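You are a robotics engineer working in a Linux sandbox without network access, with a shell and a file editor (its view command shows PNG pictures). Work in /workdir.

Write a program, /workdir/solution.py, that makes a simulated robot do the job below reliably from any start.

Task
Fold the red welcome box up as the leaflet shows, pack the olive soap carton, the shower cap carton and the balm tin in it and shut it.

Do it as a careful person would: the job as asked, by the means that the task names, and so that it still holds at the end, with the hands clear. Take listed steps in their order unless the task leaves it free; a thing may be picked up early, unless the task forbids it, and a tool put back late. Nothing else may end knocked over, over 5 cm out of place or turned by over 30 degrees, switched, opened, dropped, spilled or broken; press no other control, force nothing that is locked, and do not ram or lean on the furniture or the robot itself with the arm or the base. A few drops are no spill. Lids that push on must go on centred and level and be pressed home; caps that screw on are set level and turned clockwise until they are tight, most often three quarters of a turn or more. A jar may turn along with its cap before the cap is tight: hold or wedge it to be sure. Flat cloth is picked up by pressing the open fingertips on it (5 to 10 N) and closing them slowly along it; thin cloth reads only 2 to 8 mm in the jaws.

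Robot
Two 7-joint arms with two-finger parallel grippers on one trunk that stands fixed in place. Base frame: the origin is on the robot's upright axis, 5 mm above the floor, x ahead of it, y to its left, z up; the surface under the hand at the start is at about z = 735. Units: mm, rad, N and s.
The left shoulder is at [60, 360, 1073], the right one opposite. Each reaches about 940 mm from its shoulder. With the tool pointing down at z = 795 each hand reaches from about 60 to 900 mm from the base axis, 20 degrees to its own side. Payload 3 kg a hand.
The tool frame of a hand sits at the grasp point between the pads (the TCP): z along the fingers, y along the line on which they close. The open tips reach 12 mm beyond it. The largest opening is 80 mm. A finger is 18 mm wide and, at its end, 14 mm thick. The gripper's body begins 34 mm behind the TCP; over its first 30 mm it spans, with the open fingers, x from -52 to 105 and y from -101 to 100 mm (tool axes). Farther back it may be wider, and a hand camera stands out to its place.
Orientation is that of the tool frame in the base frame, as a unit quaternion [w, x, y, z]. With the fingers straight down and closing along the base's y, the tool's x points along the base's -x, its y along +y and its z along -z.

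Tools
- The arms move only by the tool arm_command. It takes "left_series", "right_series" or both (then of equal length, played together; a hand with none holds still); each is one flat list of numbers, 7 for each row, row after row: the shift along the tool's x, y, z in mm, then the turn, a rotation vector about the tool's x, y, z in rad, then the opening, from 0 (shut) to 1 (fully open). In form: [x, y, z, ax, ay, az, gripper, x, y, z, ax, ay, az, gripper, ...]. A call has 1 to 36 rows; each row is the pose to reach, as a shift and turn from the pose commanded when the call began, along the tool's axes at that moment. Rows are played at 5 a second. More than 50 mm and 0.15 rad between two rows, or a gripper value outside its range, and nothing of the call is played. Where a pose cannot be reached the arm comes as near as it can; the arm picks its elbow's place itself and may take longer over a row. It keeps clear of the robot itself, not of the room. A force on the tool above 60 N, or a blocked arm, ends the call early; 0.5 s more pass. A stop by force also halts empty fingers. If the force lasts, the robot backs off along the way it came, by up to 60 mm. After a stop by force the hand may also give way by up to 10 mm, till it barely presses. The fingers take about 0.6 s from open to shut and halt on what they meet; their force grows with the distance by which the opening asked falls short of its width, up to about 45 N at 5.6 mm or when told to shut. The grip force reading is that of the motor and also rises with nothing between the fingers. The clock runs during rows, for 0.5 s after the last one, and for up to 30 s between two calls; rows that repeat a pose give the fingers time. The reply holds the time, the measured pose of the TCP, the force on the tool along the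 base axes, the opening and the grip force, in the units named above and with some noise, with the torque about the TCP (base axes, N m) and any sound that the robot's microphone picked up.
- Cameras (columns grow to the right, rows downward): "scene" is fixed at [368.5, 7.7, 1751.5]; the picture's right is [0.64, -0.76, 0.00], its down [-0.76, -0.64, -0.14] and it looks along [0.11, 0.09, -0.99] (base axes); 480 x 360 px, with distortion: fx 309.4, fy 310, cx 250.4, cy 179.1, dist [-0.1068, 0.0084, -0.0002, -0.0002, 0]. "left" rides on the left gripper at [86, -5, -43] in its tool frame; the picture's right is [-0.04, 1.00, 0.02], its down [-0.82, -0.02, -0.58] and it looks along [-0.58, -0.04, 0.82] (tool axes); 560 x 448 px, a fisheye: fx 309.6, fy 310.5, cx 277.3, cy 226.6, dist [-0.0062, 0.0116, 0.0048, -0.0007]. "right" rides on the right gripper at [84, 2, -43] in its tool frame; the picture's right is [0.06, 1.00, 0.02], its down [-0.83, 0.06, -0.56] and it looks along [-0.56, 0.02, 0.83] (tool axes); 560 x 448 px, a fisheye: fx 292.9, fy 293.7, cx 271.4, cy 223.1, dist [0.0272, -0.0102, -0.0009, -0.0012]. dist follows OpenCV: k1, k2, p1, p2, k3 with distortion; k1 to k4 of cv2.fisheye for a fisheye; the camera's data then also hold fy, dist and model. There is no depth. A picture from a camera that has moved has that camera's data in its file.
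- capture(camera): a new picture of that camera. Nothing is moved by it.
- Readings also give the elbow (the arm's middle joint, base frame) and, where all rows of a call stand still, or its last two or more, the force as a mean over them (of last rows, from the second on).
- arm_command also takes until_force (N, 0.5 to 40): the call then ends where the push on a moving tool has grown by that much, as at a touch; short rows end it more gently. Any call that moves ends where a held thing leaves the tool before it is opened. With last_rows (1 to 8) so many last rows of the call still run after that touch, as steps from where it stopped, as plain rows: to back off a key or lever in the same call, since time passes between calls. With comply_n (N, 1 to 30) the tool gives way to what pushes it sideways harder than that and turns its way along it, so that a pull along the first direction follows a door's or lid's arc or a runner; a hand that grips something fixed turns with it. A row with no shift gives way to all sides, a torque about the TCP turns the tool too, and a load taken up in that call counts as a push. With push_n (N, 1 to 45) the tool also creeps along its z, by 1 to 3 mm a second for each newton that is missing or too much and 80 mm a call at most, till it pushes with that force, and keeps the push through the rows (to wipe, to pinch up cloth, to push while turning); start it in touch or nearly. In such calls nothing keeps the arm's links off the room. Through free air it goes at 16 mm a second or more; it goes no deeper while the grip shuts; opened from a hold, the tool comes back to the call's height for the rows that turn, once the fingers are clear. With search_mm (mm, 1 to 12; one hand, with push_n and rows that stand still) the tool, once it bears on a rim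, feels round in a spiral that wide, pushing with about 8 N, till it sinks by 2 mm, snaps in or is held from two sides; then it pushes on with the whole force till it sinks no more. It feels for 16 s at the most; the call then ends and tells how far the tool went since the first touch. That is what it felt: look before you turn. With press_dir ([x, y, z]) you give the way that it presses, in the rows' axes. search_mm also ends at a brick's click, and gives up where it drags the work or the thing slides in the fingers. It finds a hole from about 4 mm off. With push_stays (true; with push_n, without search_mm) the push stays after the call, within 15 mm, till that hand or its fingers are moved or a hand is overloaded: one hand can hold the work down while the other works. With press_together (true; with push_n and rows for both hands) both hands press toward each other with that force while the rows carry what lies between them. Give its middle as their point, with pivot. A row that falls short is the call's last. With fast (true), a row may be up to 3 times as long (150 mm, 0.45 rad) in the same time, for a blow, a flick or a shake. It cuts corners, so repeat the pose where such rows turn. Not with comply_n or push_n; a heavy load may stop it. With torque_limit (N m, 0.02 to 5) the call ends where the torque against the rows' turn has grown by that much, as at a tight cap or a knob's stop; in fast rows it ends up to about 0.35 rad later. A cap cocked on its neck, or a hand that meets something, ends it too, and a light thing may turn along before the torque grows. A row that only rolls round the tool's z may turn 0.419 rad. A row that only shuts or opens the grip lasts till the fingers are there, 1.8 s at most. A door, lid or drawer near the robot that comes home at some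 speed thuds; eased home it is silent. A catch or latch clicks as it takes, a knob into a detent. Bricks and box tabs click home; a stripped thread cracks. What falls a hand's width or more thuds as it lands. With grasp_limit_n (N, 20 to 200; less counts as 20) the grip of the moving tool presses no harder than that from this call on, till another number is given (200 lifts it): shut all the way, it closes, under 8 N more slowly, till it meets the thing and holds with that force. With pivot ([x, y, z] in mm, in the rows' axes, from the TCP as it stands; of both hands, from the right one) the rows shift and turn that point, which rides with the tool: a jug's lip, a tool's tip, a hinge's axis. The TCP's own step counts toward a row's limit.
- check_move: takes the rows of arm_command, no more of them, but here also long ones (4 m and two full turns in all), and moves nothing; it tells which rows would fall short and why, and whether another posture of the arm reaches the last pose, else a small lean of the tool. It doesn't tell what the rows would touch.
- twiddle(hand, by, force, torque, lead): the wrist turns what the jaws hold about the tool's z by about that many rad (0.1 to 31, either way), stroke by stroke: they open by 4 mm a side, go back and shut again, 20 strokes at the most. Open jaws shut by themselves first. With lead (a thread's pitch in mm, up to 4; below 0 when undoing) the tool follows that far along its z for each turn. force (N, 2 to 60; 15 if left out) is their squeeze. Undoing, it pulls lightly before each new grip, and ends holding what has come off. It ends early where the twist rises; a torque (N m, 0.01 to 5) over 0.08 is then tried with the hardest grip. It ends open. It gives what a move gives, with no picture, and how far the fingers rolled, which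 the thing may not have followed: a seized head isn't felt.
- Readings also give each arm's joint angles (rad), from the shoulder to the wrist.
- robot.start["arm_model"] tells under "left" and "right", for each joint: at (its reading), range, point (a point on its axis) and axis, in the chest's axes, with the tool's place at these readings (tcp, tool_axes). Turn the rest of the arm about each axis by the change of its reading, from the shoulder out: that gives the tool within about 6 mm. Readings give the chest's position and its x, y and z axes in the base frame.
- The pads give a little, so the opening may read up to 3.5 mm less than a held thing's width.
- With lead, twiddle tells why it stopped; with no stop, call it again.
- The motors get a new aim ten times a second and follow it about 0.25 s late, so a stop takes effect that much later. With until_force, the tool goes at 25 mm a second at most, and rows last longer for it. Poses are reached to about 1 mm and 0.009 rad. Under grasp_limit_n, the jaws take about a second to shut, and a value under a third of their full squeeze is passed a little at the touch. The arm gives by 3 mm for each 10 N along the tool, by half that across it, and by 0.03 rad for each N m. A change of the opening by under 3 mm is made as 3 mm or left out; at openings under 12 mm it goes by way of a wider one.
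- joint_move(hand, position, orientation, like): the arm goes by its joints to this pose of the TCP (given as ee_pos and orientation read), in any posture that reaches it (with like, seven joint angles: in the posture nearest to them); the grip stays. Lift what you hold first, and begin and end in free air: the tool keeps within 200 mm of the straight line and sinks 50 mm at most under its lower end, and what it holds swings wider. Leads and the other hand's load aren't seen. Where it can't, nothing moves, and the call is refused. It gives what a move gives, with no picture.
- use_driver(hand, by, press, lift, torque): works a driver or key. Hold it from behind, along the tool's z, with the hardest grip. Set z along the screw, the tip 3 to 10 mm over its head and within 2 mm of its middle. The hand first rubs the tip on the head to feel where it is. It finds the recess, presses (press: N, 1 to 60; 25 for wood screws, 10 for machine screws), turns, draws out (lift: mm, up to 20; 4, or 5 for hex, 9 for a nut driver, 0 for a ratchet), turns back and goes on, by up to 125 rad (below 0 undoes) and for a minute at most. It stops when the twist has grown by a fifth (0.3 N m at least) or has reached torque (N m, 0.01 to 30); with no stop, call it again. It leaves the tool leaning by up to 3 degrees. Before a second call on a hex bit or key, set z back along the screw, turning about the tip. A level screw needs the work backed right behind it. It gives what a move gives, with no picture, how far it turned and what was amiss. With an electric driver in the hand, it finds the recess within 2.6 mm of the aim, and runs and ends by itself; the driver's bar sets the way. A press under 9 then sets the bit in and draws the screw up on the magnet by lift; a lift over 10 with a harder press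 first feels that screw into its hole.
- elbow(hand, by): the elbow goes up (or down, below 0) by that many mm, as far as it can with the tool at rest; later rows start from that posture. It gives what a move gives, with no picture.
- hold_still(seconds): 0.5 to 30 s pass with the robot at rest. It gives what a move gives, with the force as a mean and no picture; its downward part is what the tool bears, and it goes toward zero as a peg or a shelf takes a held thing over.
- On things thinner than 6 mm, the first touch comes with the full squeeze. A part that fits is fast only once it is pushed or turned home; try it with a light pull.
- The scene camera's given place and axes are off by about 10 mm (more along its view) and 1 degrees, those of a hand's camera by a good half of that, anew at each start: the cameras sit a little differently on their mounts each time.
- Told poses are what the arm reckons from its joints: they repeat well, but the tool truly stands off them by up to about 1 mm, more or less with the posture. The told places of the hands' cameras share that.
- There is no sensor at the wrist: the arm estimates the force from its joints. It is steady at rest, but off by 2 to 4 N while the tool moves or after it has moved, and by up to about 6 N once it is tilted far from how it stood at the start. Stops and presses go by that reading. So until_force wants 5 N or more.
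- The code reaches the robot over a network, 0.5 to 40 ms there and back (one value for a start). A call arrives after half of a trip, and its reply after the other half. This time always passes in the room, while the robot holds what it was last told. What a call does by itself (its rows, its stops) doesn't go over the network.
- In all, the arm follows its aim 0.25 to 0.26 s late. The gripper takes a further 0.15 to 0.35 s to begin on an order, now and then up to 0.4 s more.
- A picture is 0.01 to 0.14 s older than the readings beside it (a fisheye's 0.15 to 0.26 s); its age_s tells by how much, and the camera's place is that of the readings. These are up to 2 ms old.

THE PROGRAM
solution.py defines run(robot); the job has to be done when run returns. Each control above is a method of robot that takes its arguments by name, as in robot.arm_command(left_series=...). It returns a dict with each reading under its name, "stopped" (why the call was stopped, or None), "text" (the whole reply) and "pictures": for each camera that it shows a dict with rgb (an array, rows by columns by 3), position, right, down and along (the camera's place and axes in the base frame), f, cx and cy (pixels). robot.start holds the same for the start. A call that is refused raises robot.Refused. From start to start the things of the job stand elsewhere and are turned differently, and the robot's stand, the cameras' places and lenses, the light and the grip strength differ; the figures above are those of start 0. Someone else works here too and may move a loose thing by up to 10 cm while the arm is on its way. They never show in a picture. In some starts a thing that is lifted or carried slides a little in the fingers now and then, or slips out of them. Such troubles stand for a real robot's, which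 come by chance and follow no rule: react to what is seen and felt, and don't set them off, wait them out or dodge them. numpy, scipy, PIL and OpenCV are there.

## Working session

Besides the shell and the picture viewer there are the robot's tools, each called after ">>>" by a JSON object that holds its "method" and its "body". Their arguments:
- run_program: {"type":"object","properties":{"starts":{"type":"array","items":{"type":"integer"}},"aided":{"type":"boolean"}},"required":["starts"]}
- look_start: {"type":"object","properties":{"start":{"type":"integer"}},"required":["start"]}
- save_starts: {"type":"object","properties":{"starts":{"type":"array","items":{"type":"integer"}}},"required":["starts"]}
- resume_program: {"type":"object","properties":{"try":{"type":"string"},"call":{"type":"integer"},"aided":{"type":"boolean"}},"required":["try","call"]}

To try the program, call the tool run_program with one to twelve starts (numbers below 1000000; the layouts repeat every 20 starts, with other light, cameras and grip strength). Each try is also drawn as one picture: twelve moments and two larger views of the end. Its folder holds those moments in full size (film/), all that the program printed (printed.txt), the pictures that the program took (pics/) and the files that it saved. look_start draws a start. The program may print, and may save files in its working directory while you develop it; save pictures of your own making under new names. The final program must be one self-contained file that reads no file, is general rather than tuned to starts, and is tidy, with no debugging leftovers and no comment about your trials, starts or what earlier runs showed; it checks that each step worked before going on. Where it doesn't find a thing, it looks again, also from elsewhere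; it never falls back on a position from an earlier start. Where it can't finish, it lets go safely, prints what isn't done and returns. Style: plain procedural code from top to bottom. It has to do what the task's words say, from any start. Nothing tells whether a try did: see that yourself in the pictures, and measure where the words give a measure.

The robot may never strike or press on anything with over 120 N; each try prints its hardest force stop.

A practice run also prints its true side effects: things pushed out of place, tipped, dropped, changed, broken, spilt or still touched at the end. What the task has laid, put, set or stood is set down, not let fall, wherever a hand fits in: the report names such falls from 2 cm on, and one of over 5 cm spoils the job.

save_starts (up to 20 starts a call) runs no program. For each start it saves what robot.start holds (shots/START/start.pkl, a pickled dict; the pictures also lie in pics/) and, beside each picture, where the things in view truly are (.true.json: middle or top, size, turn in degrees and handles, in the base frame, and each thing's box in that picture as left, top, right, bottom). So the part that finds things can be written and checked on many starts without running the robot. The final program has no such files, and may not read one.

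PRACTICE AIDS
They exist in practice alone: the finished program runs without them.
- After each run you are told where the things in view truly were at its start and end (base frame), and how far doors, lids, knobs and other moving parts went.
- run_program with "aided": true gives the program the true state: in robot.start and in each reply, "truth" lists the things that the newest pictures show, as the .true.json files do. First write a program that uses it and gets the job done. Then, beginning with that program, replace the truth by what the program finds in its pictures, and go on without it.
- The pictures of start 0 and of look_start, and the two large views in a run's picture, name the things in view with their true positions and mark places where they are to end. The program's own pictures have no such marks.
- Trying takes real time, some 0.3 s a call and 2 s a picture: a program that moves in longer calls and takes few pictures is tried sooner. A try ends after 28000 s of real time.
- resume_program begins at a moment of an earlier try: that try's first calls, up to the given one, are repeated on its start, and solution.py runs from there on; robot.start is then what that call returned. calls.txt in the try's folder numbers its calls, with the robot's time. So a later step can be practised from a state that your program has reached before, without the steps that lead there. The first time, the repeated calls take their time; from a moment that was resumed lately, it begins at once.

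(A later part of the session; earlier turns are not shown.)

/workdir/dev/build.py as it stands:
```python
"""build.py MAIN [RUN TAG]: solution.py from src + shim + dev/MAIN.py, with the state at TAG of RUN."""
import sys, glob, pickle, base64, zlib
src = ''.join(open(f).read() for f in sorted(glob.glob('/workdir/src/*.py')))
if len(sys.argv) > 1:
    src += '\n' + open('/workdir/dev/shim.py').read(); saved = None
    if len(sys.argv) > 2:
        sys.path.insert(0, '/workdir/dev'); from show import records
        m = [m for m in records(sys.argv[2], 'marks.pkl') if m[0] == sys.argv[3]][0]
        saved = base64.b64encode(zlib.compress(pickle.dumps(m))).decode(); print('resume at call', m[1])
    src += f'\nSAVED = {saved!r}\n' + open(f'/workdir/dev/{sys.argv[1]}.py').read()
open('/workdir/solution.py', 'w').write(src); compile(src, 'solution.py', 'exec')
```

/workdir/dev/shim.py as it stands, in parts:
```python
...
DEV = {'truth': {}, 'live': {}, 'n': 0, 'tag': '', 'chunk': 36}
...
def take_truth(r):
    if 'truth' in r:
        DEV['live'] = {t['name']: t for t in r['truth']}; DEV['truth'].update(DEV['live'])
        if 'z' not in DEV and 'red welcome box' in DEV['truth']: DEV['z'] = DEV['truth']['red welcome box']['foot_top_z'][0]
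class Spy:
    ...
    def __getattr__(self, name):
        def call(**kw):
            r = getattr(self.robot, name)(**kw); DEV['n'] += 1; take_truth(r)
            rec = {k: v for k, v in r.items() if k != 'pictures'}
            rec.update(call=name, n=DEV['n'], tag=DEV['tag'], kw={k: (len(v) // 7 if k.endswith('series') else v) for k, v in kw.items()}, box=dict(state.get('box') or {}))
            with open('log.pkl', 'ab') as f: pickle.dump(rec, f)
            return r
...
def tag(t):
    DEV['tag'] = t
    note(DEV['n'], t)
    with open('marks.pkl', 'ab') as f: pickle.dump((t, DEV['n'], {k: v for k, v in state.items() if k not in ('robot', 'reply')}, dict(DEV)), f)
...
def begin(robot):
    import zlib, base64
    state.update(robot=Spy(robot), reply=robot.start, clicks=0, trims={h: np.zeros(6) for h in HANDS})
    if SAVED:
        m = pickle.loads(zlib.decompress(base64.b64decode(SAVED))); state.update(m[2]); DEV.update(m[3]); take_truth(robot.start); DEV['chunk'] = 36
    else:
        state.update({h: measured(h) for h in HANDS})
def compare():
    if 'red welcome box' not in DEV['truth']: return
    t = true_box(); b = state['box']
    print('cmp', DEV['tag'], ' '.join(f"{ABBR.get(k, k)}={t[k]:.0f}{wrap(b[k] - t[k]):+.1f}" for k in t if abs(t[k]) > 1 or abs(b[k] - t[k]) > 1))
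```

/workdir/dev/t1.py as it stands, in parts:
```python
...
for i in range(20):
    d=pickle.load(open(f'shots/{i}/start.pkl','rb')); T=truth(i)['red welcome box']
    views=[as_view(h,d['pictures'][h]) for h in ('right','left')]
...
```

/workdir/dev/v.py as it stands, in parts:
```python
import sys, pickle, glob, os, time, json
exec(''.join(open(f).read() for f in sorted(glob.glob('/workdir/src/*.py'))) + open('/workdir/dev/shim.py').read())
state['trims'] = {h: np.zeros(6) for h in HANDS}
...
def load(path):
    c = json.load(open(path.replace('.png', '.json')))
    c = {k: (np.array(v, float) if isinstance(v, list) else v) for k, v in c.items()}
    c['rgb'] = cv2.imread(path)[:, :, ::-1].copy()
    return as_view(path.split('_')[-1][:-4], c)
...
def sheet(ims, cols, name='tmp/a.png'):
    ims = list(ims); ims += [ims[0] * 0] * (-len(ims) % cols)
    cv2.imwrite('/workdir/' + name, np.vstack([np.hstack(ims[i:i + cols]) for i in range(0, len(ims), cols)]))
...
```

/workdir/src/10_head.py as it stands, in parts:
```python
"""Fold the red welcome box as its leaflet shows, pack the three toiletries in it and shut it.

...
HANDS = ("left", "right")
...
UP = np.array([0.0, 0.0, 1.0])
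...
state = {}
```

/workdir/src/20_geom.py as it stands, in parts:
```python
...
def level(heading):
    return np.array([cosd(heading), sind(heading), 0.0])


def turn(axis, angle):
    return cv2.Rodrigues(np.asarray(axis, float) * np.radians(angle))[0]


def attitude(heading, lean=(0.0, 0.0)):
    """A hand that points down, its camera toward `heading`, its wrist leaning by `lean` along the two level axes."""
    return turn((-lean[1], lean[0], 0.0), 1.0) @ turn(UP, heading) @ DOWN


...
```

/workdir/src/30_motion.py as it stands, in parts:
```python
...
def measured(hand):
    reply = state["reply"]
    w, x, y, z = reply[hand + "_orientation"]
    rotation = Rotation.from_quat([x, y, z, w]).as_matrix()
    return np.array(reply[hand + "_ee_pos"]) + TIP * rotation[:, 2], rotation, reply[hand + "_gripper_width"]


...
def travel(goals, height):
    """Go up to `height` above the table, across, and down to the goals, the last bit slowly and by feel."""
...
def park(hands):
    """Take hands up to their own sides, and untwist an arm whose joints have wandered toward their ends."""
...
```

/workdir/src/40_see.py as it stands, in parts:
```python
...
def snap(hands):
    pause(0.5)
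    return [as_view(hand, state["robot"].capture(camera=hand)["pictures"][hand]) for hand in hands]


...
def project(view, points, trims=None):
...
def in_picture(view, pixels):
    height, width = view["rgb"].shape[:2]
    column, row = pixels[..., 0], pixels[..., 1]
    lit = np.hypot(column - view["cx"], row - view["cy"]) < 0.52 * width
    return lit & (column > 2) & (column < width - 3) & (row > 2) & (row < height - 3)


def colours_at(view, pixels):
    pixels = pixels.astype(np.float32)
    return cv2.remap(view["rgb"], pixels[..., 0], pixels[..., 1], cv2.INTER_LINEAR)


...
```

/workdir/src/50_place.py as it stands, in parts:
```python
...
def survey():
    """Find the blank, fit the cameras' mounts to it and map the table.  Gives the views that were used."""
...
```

```bash
cd /workdir && ls runs | tail -8; ls runs/035*/ runs/035*/pics; cat dev/geo.py; python3 - <<'E'
import cv2,numpy as np
ims=[cv2.resize(cv2.imread(f'/workdir/shots/{i}/pics/000_right.png'),None,fx=0.7,fy=0.7) for i in range(20)]
cv2.imwrite('/workdir/tmp/a.png',np.vstack([np.hstack(ims[r*5:r*5+5]) for r in range(4)]))
E
```

```text
028_start18
029_start18
030_start18
031_start18
032_start18
033_start18
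034_start18
035_start18
runs/035_start18/:
calls.txt
film
film.png
log.pkl
log.txt
marks.pkl
pics
printed.txt
solution.py

runs/035_start18/pics:
315_right.json
315_right.png
import mujoco
def bx(x, y, h): return [(a, b, -c) for a in x for b in y for c in h]
def cyl(r, hs): return [(r * np.cos(t), r * np.sin(t), -h) for t in np.arange(12) * np.pi / 6 for h in hs]
PARTS = {'body': bx((-20, 20), (-102, 102), (46,)) + bx((-22, 22), (-102, 102), (115,)) + bx((-31, 31), (-35, 35), (100, 138)) + bx((-18, 18), (-90, 90), (138,)),
         'block': bx((-52, -30), (-18, 18), (62, 100)), 'cam': bx((75, 112), (-20, 20), (45, 85)), 'rod': bx((30,), (-8, 8), (98, 112)) + bx((90,), (-8, 8), (70, 85)),
         'l7': cyl(44, (112, 165)), 'l6': cyl(47, (165, 275)),
         'f+': bx((-9, 9), (0, 14), (0,)) + bx((-10, 10), (0, 26), (46,)), 'f-': bx((-9, 9), (0, -14), (0,)) + bx((-10, 10), (0, -26), (46,))}
SH = {f'{h[0].upper()}.{k}': v for h in HANDS for k, v in PARTS.items()}
SH.update({ABBR.get(k, k): [(u, v, z) for u, v in p[3] for z in (-1.5, 1.5)] for k, p in PANELS.items()})
SH['table'] = bx((-900, 900), (-900, 900), (0, 100))
NAMES = list(SH)
xml = '<mujoco><asset>' + ''.join(f'<mesh name="m{i}" vertex="{" ".join(str(x / 1000) for p in v for x in p)}"/>' for i, v in enumerate(SH.values())) + '</asset><worldbody>' + ''.join(f'<body mocap="true"><geom type="mesh" mesh="m{i}"/></body>' for i in range(len(SH))) + '</worldbody></mujoco>'
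GM = mujoco.MjModel.from_xml_string(xml); GD = mujoco.MjData(GM)
def put(n, R, p):
    i = NAMES.index(n); GD.mocap_pos[i] = np.array(p) / 1000; GD.mocap_quat[i] = np.roll(Rotation.from_matrix(R).as_quat(), 1); PLACED[n] = np.array(SH[n]) @ R.T + p
PLACED = {}
def stage(hands, box):
    for h, (p, R, w) in hands.items():
        for k in PARTS: put(f'{h[0].upper()}.{k}', R, p + R[:, 1] * w / 2 * {'f+': 1, 'f-': -1}.get(k, 0))
    for k, (R, p) in panel_frames(box).items(): put(ABBR.get(k, k), R, p)
    put('table', np.eye(3), [500, 0, box['z']]); mujoco.mj_kinematics(GM, GD)
def near(hands, box, lim=8):
    stage(hands, box); out = []; hh = (99, '')
    for i, a in enumerate(NAMES):
        for j, b in enumerate(NAMES):
            if '.' not in a or j <= i or a[:2] == b[:2]: continue
            d = 1000 * mujoco.mj_geomDistance(GM, GD, i, j, 0.04, None)
            if '.' in b and d == 0: continue
            if '.' in b: hh = min(hh, (d, f'{a}~{b}:{d:.0f}'))
            elif d != 0 and d < (-2.5 if a[2] == 'f' else lim): out.append(f'{a}~{b}:{d:.0f}')
    return out + [hh[1]] * (hh[0] < 30)
def picture(hands, box, view, s=1.3, size=(420, 560), centre=(0, 30, 70)):
    from scipy.spatial import ConvexHull
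    stage(hands, box); az, el = view
    f = -np.array([cosd(az) * cosd(el), sind(az) * cosd(el), sind(el)]); r = np.array([-sind(az), cosd(az), 0]); A = np.stack([r, np.cross(f, r), f], 1)
    im = np.full(size + (3,), 255, np.uint8); zb = np.full(size, 1e9); yy, xx = np.mgrid[:size[0], :size[1]]; ids = np.zeros(size, np.int32)
    for k, (n, P) in enumerate(PLACED.items()):
        if n == 'table': continue
        Q = (to_box(P) - centre) @ A * s + [size[1] / 2, size[0] / 2, 0]; H = ConvexHull(Q)
        col = np.array((200, 170, 120) if n[:2] == 'L.' else (120, 200, 130) if n[:2] == 'R.' else (90, 90, 250))
        for t, e in zip(H.simplices, H.equations):
            if e[2] > -1e-3: continue
            m = np.zeros(size, np.uint8); cv2.fillConvexPoly(m, np.round(Q[t, :2]).astype(np.int32), 1)
            z = np.clip(-(e[0] * xx + e[1] * yy + e[3]) / e[2], Q[t, 2].min(), Q[t, 2].max()); m = (m > 0) & (z < zb)
            zb[m] = z[m]; ids[m] = k + 1; im[m] = col * (0.75 - 0.25 * (e[:3] @ [0.4, 0.7, 0.6]))
    im[(ids != np.roll(ids, 1, 0)) | (ids != np.roll(ids, 1, 1))] = 0
    return im
```

View /workdir/tmp/a.png

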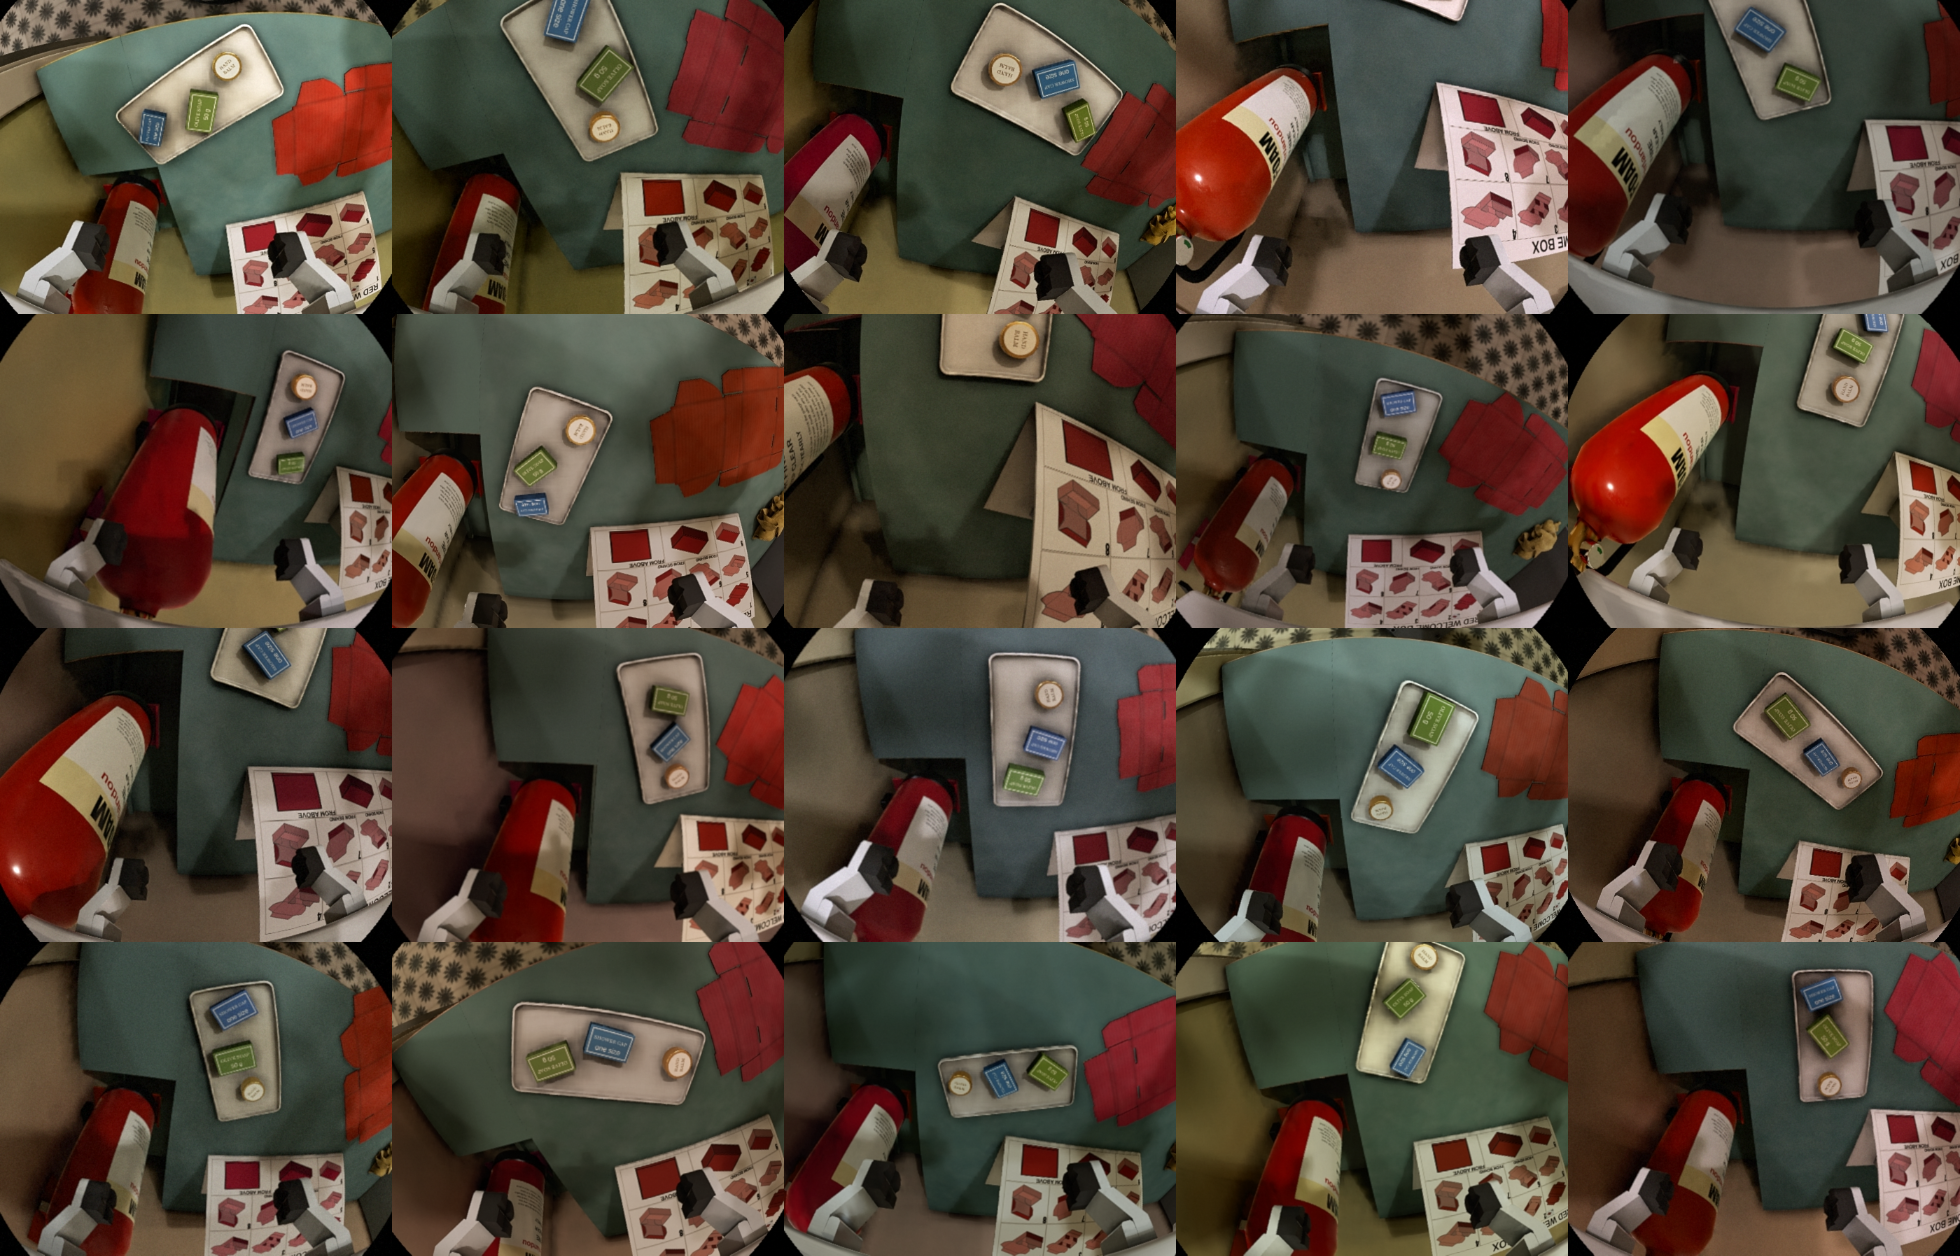

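```bash
cd /workdir && cat dev/vis0.py; ls tmp; python3 - <<'E'
import cv2,numpy as np
ims=[]
for i in (3,10,13,19):
    for c in ('right','left'):
        im=cv2.imread(f'/workdir/shots/{i}/pics/000_{c}.png')
        ims.append(cv2.convertScaleAbs(im[::-1,::-1],alpha=1.4))
cv2.imwrite('/workdir/tmp/a.png',np.vstack([np.hstack(ims[r*4:r*4+4]) for r in range(2)]))
E
```

```text
import numpy as np, cv2, json
def load(path):
    c=json.load(open(path.replace('.png','.json')))
    c={k:(np.array(v,float) if isinstance(v,list) else v) for k,v in c.items()}
    c['rgb']=cv2.imread(path)[:,:,::-1].copy()
    return c
def project(c,P):
    d=np.asarray(P,float)-c['position']
    x=d@c['right'];y=d@c['down'];z=d@c['along']
    k=c['dist']
    if c['model']=='fisheye':
        r=np.hypot(x,y)+1e-9;th=np.arctan2(r,z);t2=th*th
        s=th*(1+t2*(k[0]+t2*(k[1]+t2*(k[2]+t2*k[3]))))/r
        a,b=x*s,y*s
    else:
        x=x/z;y=y/z;r2=x*x+y*y;s=1+r2*(k[0]+r2*(k[1]+r2*k[4]))
        a=x*s+2*k[2]*x*y+k[3]*(r2+2*x*x);b=y*s+k[2]*(r2+2*y*y)+2*k[3]*x*y
    return np.stack([c['f']*a+c['cx'],c['fy']*b+c['cy']],-1)
def rect(c,o,U,V,ur,vr,s):
    u=np.arange(ur[0],ur[1],1/s);v=np.arange(vr[0],vr[1],1/s)
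    P=np.array(o)+u[:,None,None]*U+v[None,:,None]*V
    m=project(c,P).astype(np.float32)
    return cv2.remap(c['rgb'],m[...,0],m[...,1],cv2.INTER_CUBIC)
a.png
b.png
c.png
scenes0.png
scenes1.png
```

View /workdir/tmp/a.png

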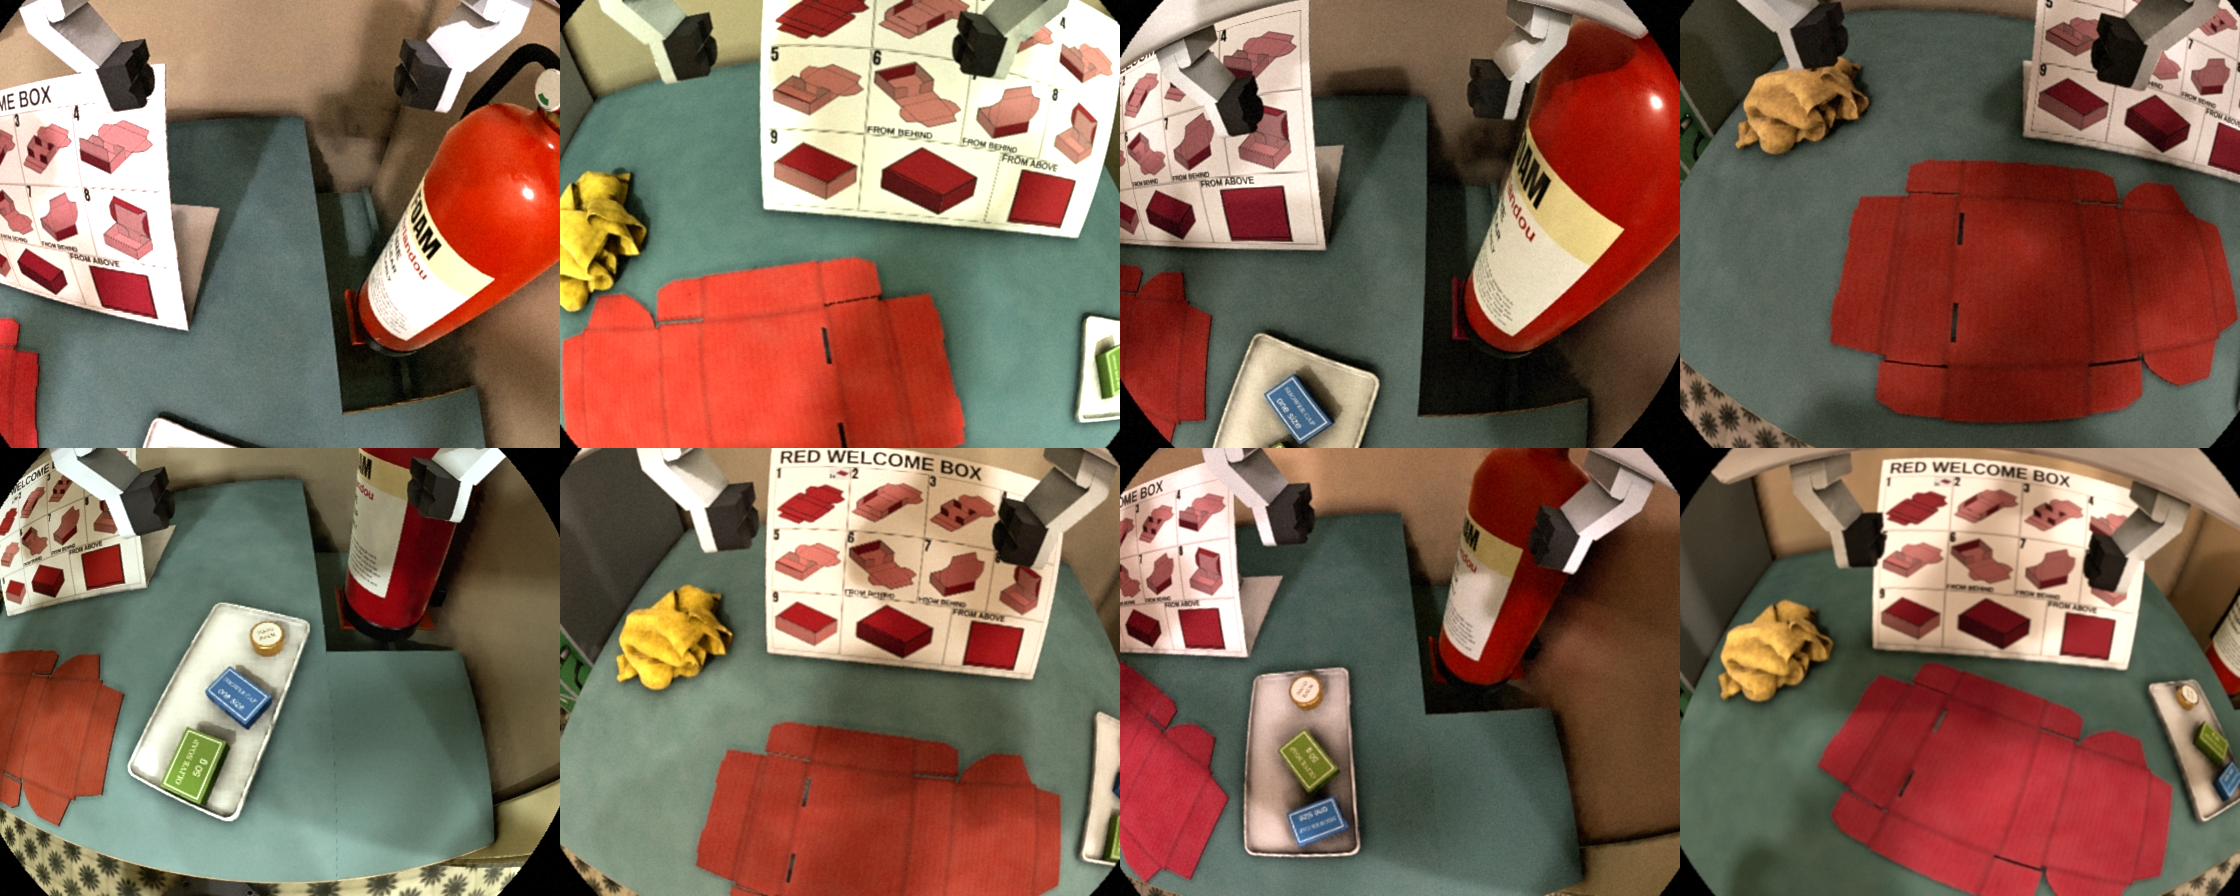

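>>> {"method": "save_starts", "body": {"starts": [20,21,22,24,25,26,28,29,31,32,33,34,35,36,37,38,39,40,41,42]}}

```text
shots/20: start.pkl, pics/000_scene.true.json, pics/000_right.true.json, pics/000_left.true.json
shots/21: start.pkl, pics/000_scene.true.json, pics/000_right.true.json, pics/000_left.true.json
shots/22: start.pkl, pics/000_scene.true.json, pics/000_right.true.json, pics/000_left.true.json
shots/24: start.pkl, pics/000_scene.true.json, pics/000_right.true.json, pics/000_left.true.json
shots/25: start.pkl, pics/000_scene.true.json, pics/000_right.true.json, pics/000_left.true.json
shots/26: start.pkl, pics/000_scene.true.json, pics/000_right.true.json, pics/000_left.true.json
shots/28: start.pkl, pics/000_scene.true.json, pics/000_right.true.json, pics/000_left.true.json
shots/29: start.pkl, pics/000_scene.true.json, pics/000_right.true.json, pics/000_left.true.json
shots/31: start.pkl, pics/000_scene.true.json, pics/000_right.true.json, pics/000_left.true.json
shots/32: start.pkl, pics/000_scene.true.json, pics/000_right.true.json, pics/000_left.true.json
shots/33: start.pkl, pics/000_scene.true.json, pics/000_right.true.json, pics/000_left.true.json
shots/34: start.pkl, pics/000_scene.true.json, pics/000_right.true.json, pics/000_left.true.json
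shots/35: start.pkl, pics/000_scene.true.json, pics/000_right.true.json, pics/000_left.true.json
shots/36: start.pkl, pics/000_scene.true.json, pics/000_right.true.json, pics/000_left.true.json
shots/37: start.pkl, pics/000_scene.true.json, pics/000_right.true.json, pics/000_left.true.json
shots/38: start.pkl, pics/000_scene.true.json, pics/000_right.true.json, pics/000_left.true.json
shots/39: start.pkl, pics/000_scene.true.json, pics/000_right.true.json, pics/000_left.true.json
shots/40: start.pkl, pics/000_scene.true.json, pics/000_right.true.json, pics/000_left.true.json
shots/41: start.pkl, pics/000_scene.true.json, pics/000_right.true.json, pics/000_left.true.json
shots/42: start.pkl, pics/000_scene.true.json, pics/000_right.true.json, pics/000_left.true.json
```

```bash
cd /workdir && cat > dev/c1.py <<'E'
import sys; sys.path.insert(0,'/workdir/dev')
from v import *
import matplotlib; matplotlib.use('Agg'); import matplotlib.pyplot as plt
def truth(i):
    T={}
    for c in ['scene','left','right']:
        for t in json.load(open(f'/workdir/shots/{i}/pics/000_{c}.true.json'))['things']: T[t['name']]=t
    return T
fig,ax=plt.subplots(1,3,figsize=(18,7)); cams=[]
for i in sorted(int(x) for x in os.listdir('shots')):
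    T=truth(i); v=load(f'shots/{i}/pics/000_right.png'); C={}
    d=pickle.load(open(f'shots/{i}/start.pkl','rb')); state['reply']=d
    for h in HANDS:
        p,R,_=measured(h); c=d['pictures'][h]; cams.append(list(R.T@(c['position']-p))+[np.degrees(np.arccos(R[:,2]@c['along'])),c['f']])
    for n,col in (('olive soap carton','g'),('shower cap carton','b'),('balm tin','orange'),('toiletries tray','gray'),('table','c'),('red welcome box','r')):
        t=T.get(n if n!='table' else 'toiletries tray')
        if not t: continue
        if t['tilt']: print(i,n,t['tilt'])
        R=turn(UP,t['yaw']); g=np.mgrid[-.45:.45:15j,-.45:.45:15j].reshape(2,-1).T; z=t['foot_top_z'][1]
        if n=='balm tin': g=np.array([level(a)[:2]*.45 for a in range(0,360,10)])
        if n=='table': g=np.array([(a,b) for a in (-.7,.7) for b in np.linspace(-.4,.4,9)]); z=t['foot_top_z'][0]
        P=np.c_[g*t['size'][:2],0*g[:,0]]@R.T+[*t['centre'][:2],z]; px=project(v,P); ok=in_picture(v,px)
        if ok.mean()<0.6: continue
        L=np.log(colours_at(v,px[ok][None])[0]+6); C[col]=np.median(np.c_[L[:,0]-L[:,1],L[:,2]-L[:,1]],0)
    for col,c in C.items():
        ax[0].plot(*c,'o',color=col)
        if 'gray' in C: ax[1].plot(*(c-C['gray']),'o',color=col)
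        if 'c' in C: ax[2].plot(*(c-C['c']),'o',color=col)
    if i<20 and 'fire extinguisher' in T:
        e=T['fire extinguisher']; print(i,e['centre'][:2],e['size'][:2],e['yaw'],e['handles'],[round(np.linalg.norm(np.subtract(T[n]['centre'],e['centre'])[:2])) for n in ('olive soap carton','shower cap carton','balm tin')])
for a in ax: a.grid()
plt.tight_layout(); plt.savefig('tmp/a.png',dpi=80); print(np.min(cams,0).round(1),np.max(cams,0).round(1))
E
python3 dev/c1.py
```

```text
Traceback (most recent call last):
  File "/workdir/dev/c1.py", line 3, in <module>
    import matplotlib; matplotlib.use('Agg'); import matplotlib.pyplot as plt
    ^^^^^^^^^^^^^^^^^
ModuleNotFoundError: No module named 'matplotlib'
```

```bash
cd /workdir && python3 - <<'E'
s=open('dev/c1.py').read()
s=s.replace("import matplotlib; matplotlib.use('Agg'); import matplotlib.pyplot as plt","""class Ax:
    def __init__(s):
        s.im=np.full((600,500,3),255,np.uint8)
        for t in np.arange(-2,2.1,.25):
            c=(0,0,0) if t==0 else (150,150,150) if t%1==0 else (225,225,225)
            cv2.line(s.im,s.p(t,-3),s.p(t,3),c); cv2.line(s.im,s.p(-3,t),s.p(3,t),c)
    def p(s,x,y): return int(200+200*x),int(250-200*y)
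    def plot(s,x,y,m,color): cv2.circle(s.im,s.p(x,y),3,dict(g=(0,160,0),b=(255,0,0),orange=(0,160,255),gray=(120,120,120),c=(200,200,0),r=(0,0,255))[color],-1)""")
s=s.replace("fig,ax=plt.subplots(1,3,figsize=(18,7))","ax=[Ax(),Ax(),Ax()]").replace("for a in ax: a.grid()\nplt.tight_layout(); plt.savefig('tmp/a.png',dpi=80)","sheet([a.im for a in ax],3)")
open('dev/c1.py','w').write(s)
E
python3 dev/c1.py
```

```text
2 [611.0, -519.0] [186.0, 155.0] 169.0 [[563.0, -502.0, 1084.0]] [437, 405, 341]
3 [663.0, -349.0] [187.0, 157.0] -178.0 [[611.0, -344.0, 1070.0]] [389, 360, 311]
4 [677.0, -421.0] [191.0, 160.0] 177.0 [[625.0, -410.0, 1092.0]] [268, 237, 280]
5 [736.0, -398.0] [196.0, 164.0] 173.0 [[684.0, -383.0, 1078.0]] [234, 249, 272]
7 [613.0, -507.0] [192.0, 160.0] 170.0 [[563.0, -490.0, 1077.0]] [362, 381, 342]
9 [625.0, -500.0] [184.0, 154.0] 171.0 [[576.0, -485.0, 1075.0]] [323, 384, 297]
10 [619.0, -464.0] [185.0, 155.0] 173.0 [[570.0, -450.0, 1065.0]] [328, 281, 412]
11 [773.0, -442.0] [198.0, 166.0] 176.0 [[720.0, -430.0, 1094.0]] [352, 313, 303]
12 [781.0, -383.0] [190.0, 159.0] -175.0 [[729.0, -380.0, 1086.0]] [251, 312, 362]
13 [712.0, -462.0] [189.0, 158.0] 176.0 [[661.0, -451.0, 1085.0]] [386, 304, 234]
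14 [724.0, -420.0] [185.0, 154.0] 173.0 [[675.0, -407.0, 1068.0]] [315, 320, 363]
15 [764.0, -468.0] [198.0, 165.0] 169.0 [[713.0, -449.0, 1080.0]] [294, 342, 301]
18 [804.0, -422.0] [196.0, 164.0] -177.0 [[751.0, -417.0, 1087.0]] [353, 282, 431]
19 [819.0, -438.0] [195.0, 163.0] -172.0 [[765.0, -437.0, 1094.0]] [339, 378, 301]
[ 83.4  -7.2 -59.9  29.6 280.6] [ 96.3   6.3 -52.6  38.8 325.1]
```

View /workdir/tmp/a.png

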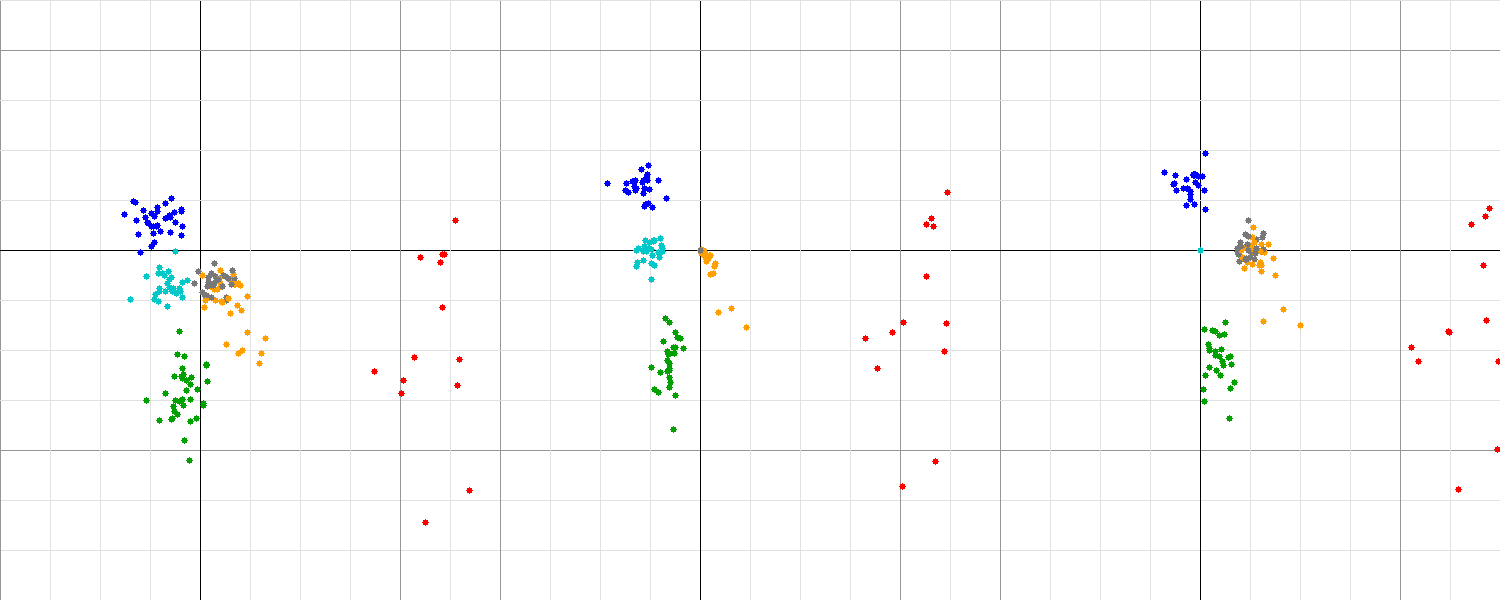

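```bash
cd /workdir && cat > dev/m3.py <<'E'
def run(robot):
    begin(robot)
    tag('survey'); survey(); compare(); tag('items')
    park(['left'])
    travel({'right': (np.array([430., -150, state['box']['z'] + 280]), attitude(180), 80)}, 280)
    snap(['right'])
    for k, n in enumerate(('olive soap carton', 'shower cap carton', 'balm tin')):
        t = DEV['truth'][n]
        h = (t['yaw'] + 90 * k - 100) % 180 + 100
        travel({'right': (np.array([*t['centre'][:2], state['box']['z'] + 95]), attitude(h), 80)}, 95)
        snap(['right'])
    tag('end')
E
python3 dev/build.py m3
```

```text
(no output)
```

>>> {"method": "run_program", "body": {"starts": [0,1,2,3,4,5,6,7,8,15,16,17], "aided": true}}

```text
start 0: the program ran to its end; ended at 39 s after 29 calls; force stops 0; side effects: none; picture: runs/037_start0/film.png
truly, at the start (base frame, mm): red welcome box middle [495.0, 364.0, 736.0], turned -160.0 degrees; olive soap carton middle [521.0, -55.0, 750.0], turned 176.0 degrees; red welcome box inside top [496.0, 363.0, 738.0], turned -160.0 degrees; shower cap carton middle [558.0, -138.0, 748.0], turned 170.0 degrees; balm tin middle [443.0, -22.0, 748.0], turned 136.0 degrees; toiletries tray middle [506.0, -62.0, 741.0], turned 38.0 degrees; red welcome box left side middle [600.0, 403.0, 736.0], turned to -0.0 degrees (shut 90.0, open 0.0); red welcome box front wall middle [463.0, 451.0, 736.0], turned to -0.0 degrees (shut 90.0, open 0.0); red welcome box back wall middle [527.0, 278.0, 736.0], turned to -0.0 degrees (shut 90.0, open 0.0); red welcome box left back ear middle [632.0, 317.0, 736.0], turned to 0.0 degrees (shut 90.0, open 0.0); red welcome box left front ear middle [568.0, 490.0, 736.0], turned to -0.0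 degrees (shut 90.0, open 0.0); red welcome box wall top middle [453.0, 478.0, 736.0], turned to -0.0 degrees (shut 90.0, open 0.0); red welcome box right side middle [390.0, 325.0, 736.0], turned to -0.0 degrees (shut 90.0, open 0.0); red welcome box inner wall middle [443.0, 504.0, 736.0], turned to -0.0 degrees (shut 90.0, open 0.0); red welcome box right back ear middle [422.0, 239.0, 736.0], turned to 0.0 degrees (shut 90.0, open 0.0); red welcome box right front ear middle [358.0, 412.0, 736.0], turned to -0.0 degrees (shut 90.0, open 0.0)
truly, at the end (base frame, mm): red welcome box middle [495.0, 364.0, 736.0], turned -160.0 degrees; olive soap carton middle [521.0, -55.0, 750.0], turned 176.0 degrees; red welcome box inside top [496.0, 363.0, 738.0], turned -160.0 degrees; shower cap carton middle [558.0, -138.0, 748.0], turned 170.0 degrees; balm tin middle [443.0, -22.0, 748.0], turned 136.0 degrees; toiletries tray middle [506.0, -62.0, 741.0], turned 38.0 degrees; red welcome box right lid wing middle [464.0, 158.0, 736.0], turned to 0.0 degrees (shut 90.0, open 0.0); red welcome box lid flap middle [586.0, 119.0, 736.0], turned to 0.0 degrees (shut 90.0, open 0.0); red welcome box lid middle [558.0, 196.0, 736.0], turned to -0.0 degrees (shut 90.0, open 0.0); red welcome box right back ear middle [422.0, 239.0, 736.0], turned to 0.0 degrees (shut 90.0, open 0.0); red welcome box back wall middle [527.0, 278.0, 736.0], turned to -0.0 degrees (shut 90.0, open 0.0); red welcome box front wall middle [463.0, 451.0, 736.0], turned to -0.0 degrees (shut 90.0, open 0.0); red welcome box right side middle [390.0, 325.0, 736.0], turned to -0.0 degrees (shut 90.0, open 0.0); red welcome box left side middle [600.0, 403.0, 736.0], turned to -0.0 degrees (shut 90.0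, open 0.0); red welcome box wall top middle [453.0, 478.0, 736.0], turned to -0.0 degrees (shut 90.0, open 0.0); red welcome box right front ear middle [358.0, 412.0, 736.0], turned to -0.0 degrees (shut 90.0, open 0.0)
truly, parts that move: red welcome box left side turns from 90 (shut) to 0 (open) degrees: -0 at the start, -0 to -0 on the way, -0 at the end; red welcome box front wall turns from 90 (shut) to 0 (open) degrees: -0 at the start, -0 to -0 on the way, -0 at the end; red welcome box back wall turns from 90 (shut) to 0 (open) degrees: -0 at the start, -0 to -0 on the way, -0 at the end; red welcome box left back ear turns from 90 (shut) to 0 (open) degrees: 0 at the start, 0 to 0 on the way, 0 at the end; red welcome box left front ear turns from 90 (shut) to 0 (open) degrees: -0 at the start, -0 to -0 on the way, -0 at the end; red welcome box wall top turns from 90 (shut) to 0 (open) degrees: -0 at the start, -0 to -0 on the way, -0 at the end; red welcome box right side turns from 90 (shut) to 0 (open) degrees: -0 at the start, -0 to -0 on the way, -0 at the end; red welcome box inner wall turns from 90 (shut) to 0 (open) degrees: -0 at the start, -0 to -0 on the way, -0 at the end
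cmp survey x=495-0.3 y=364+1.0 z=735+0.9 yaw=-160+0.1

start 1: the program ran to its end; ended at 39 s after 29 calls; force stops 0; side effects: none; picture: runs/037_start1/film.png
truly, at the start (base frame, mm): red welcome box middle [469.0, 268.0, 738.0], turned -10.0 degrees; olive soap carton middle [461.0, -18.0, 751.0], turned -38.0 degrees; red welcome box inside top [469.0, 270.0, 740.0], turned -10.0 degrees; shower cap carton middle [384.0, -62.0, 750.0], turned -19.0 degrees; balm tin middle [541.0, -16.0, 749.0], turned -73.0 degrees; toiletries tray middle [468.0, -37.0, 743.0], turned -66.0 degrees; red welcome box right back ear middle [595.0, 339.0, 738.0], turned to 0.0 degrees (shut 90.0, open 0.0); red welcome box right lid wing middle [600.0, 430.0, 738.0], turned to 0.0 degrees (shut 90.0, open 0.0); red welcome box back wall middle [485.0, 359.0, 738.0], turned to -0.0 degrees (shut 90.0, open 0.0); red welcome box lid middle [500.0, 445.0, 738.0], turned to -0.0 degrees (shut 90.0, open 0.0); red welcome box right side middle [580.0, 249.0, 738.0], turned to -0.0 degrees (shut 90.0, open 0.0); red welcome box inner wall middle [444.0, 121.0, 738.0], turned to -0.0 degrees (shut 90.0, open 0.0); red welcome box lid flap middle [514.0, 526.0, 738.0], turned to 0.0 degrees (shut 90.0, open 0.0); box leaflet middle [766.0, 214.0, 870.0], turned -98.0 degrees; red welcome box wall top middle [448.0, 149.0, 738.0], turned to -0.0 degrees (shut 90.0, open 0.0); red welcome box left lid wing middle [401.0, 465.0, 738.0], turned to 0.0 degrees (shut 90.0, open 0.0)
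truly, at the end (base frame, mm): red welcome box middle [469.0, 268.0, 738.0], turned -10.0 degrees; olive soap carton middle [461.0, -18.0, 751.0], turned -38.0 degrees; red welcome box inside top [469.0, 270.0, 740.0], turned -10.0 degrees; shower cap carton middle [384.0, -62.0, 750.0], turned -19.0 degrees; balm tin middle [541.0, -16.0, 749.0], turned -73.0 degrees; toiletries tray middle [468.0, -37.0, 743.0], turned -66.0 degrees; red welcome box inner wall middle [444.0, 121.0, 738.0], turned to -0.0 degrees (shut 90.0, open 0.0); red welcome box right front ear middle [564.0, 158.0, 738.0], turned to -0.0 degrees (shut 90.0, open 0.0); red welcome box wall top middle [448.0, 149.0, 738.0], turned to -0.0 degrees (shut 90.0, open 0.0); red welcome box front wall middle [453.0, 177.0, 738.0], turned to -0.0 degrees (shut 90.0, open 0.0); red welcome box back wall middle [485.0, 359.0, 738.0], turned to -0.0 degrees (shut 90.0, open 0.0); red welcome box right side middle [580.0, 249.0, 738.0], turned to -0.0 degrees (shut 90.0, open 0.0); red welcome box lid middle [500.0, 445.0, 738.0], turned to -0.0 degrees (shut 90.0, open 0.0); red welcome box right back ear middle [595.0, 339.0, 738.0], turned to 0.0 degrees (shut 90.0, open 0.0); red welcome box left back ear middle [374.0, 377.0, 738.0], turned to 0.0 degrees (shut 90.0, open 0.0); red welcome box left front ear middle [343.0, 196.0, 738.0], turned to -0.0 degrees (shut 90.0, open 0.0)
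truly, parts that move: red welcome box right back ear turns from 90 (shut) to 0 (open) degrees: 0 at the start, 0 to 0 on the way, 0 at the end; red welcome box right lid wing turns from 90 (shut) to 0 (open) degrees: 0 at the start, 0 to 0 on the way, 0 at the end; red welcome box back wall turns from 90 (shut) to 0 (open) degrees: -0 at the start, -0 to -0 on the way, -0 at the end; red welcome box lid turns from 90 (shut) to 0 (open) degrees: -0 at the start, -0 to -0 on the way, -0 at the end; red welcome box right side turns from 90 (shut) to 0 (open) degrees: -0 at the start, -0 to -0 on the way, -0 at the end; red welcome box inner wall turns from 90 (shut) to 0 (open) degrees: -0 at the start, -0 to -0 on the way, -0 at the end; red welcome box lid flap turns from 90 (shut) to 0 (open) degrees: 0 at the start, 0 to 0 on the way, 0 at the end; red welcome box wall top turns from 90 (shut) to 0 (open) degrees: -0 at the start, -0 to -0 on the way, -0 at the end
cmp survey x=469-0.0 y=268-0.1 z=737+1.1 yaw=-10-0.1

start 2: the program ran to its end; ended at 32 s after 29 calls; force stops 0; side effects: none; picture: runs/037_start2/film.png
truly, at the start (base frame, mm): red welcome box middle [559.0, 136.0, 750.0], turned -15.0 degrees; olive soap carton middle [500.0, -96.0, 763.0], turned -144.0 degrees; red welcome box inside top [559.0, 138.0, 752.0], turned -15.0 degrees; shower cap carton middle [443.0, -150.0, 762.0], turned -64.0 degrees; balm tin middle [441.0, -223.0, 762.0], turned -102.0 degrees; red welcome box right back ear middle [690.0, 196.0, 750.0], turned to 0.0 degrees (shut 90.0, open 0.0); red welcome box right lid wing middle [703.0, 286.0, 750.0], turned to 0.0 degrees (shut 90.0, open 0.0); toiletries tray middle [460.0, -159.0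, 755.0], turned 158.0 degrees; red welcome box back wall middle [582.0, 225.0, 750.0], turned to -0.0 degrees (shut 90.0, open 0.0); red welcome box right side middle [667.0, 107.0, 750.0], turned to -0.0 degrees (shut 90.0, open 0.0); red welcome box lid middle [604.0, 309.0, 750.0], turned to -0.0 degrees (shut 90.0, open 0.0); red welcome box lid flap middle [626.0, 389.0, 750.0], turned to 0.0 degrees (shut 90.0, open 0.0); fire extinguisher middle [611.0, -519.0, 914.0], turned 169.0 degrees; red welcome box left back ear middle [474.0, 253.0, 750.0], turned to 0.0 degrees (shut 90.0, open 0.0); red welcome box left lid wing middle [508.0, 338.0, 750.0], turned to 0.0 degrees (shut 90.0, open 0.0); red welcome box right front ear middle [643.0, 18.0, 750.0], turned to -0.0 degrees (shut 90.0, open 0.0)
truly, at the end (base frame, mm): red welcome box middle [559.0, 136.0, 750.0], turned -15.0 degrees; olive soap carton middle [500.0, -96.0, 763.0], turned -144.0 degrees; red welcome box inside top [559.0, 138.0, 752.0], turned -15.0 degrees; shower cap carton middle [443.0, -150.0, 762.0], turned -64.0 degrees; balm tin middle [441.0, -223.0, 762.0], turned -102.0 degrees; toiletries tray middle [460.0, -159.0, 755.0], turned 158.0 degrees; red welcome box inner wall middle [520.0, -9.0, 750.0], turned to -0.0 degrees (shut 90.0, open 0.0); red welcome box wall top middle [528.0, 19.0, 750.0], turned to -0.0 degrees (shut 90.0, open 0.0); red welcome box left lid wing middle [508.0, 338.0, 750.0], turned to 0.0 degrees (shut 90.0, open 0.0); red welcome box left back ear middle [474.0, 253.0, 750.0], turned to 0.0 degrees (shut 90.0, open 0.0); red welcome box front wall middle [535.0, 47.0, 750.0], turned to -0.0 degrees (shut 90.0, open 0.0); red welcome box lid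 middle [604.0, 309.0, 750.0], turned to -0.0 degrees (shut 90.0, open 0.0); red welcome box lid flap middle [626.0, 389.0, 750.0], turned to 0.0 degrees (shut 90.0, open 0.0); red welcome box left front ear middle [427.0, 75.0, 750.0], turned to -0.0 degrees (shut 90.0, open 0.0); red welcome box back wall middle [582.0, 225.0, 750.0], turned to -0.0 degrees (shut 90.0, open 0.0); red welcome box right front ear middle [643.0, 18.0, 750.0], turned to -0.0 degrees (shut 90.0, open 0.0)
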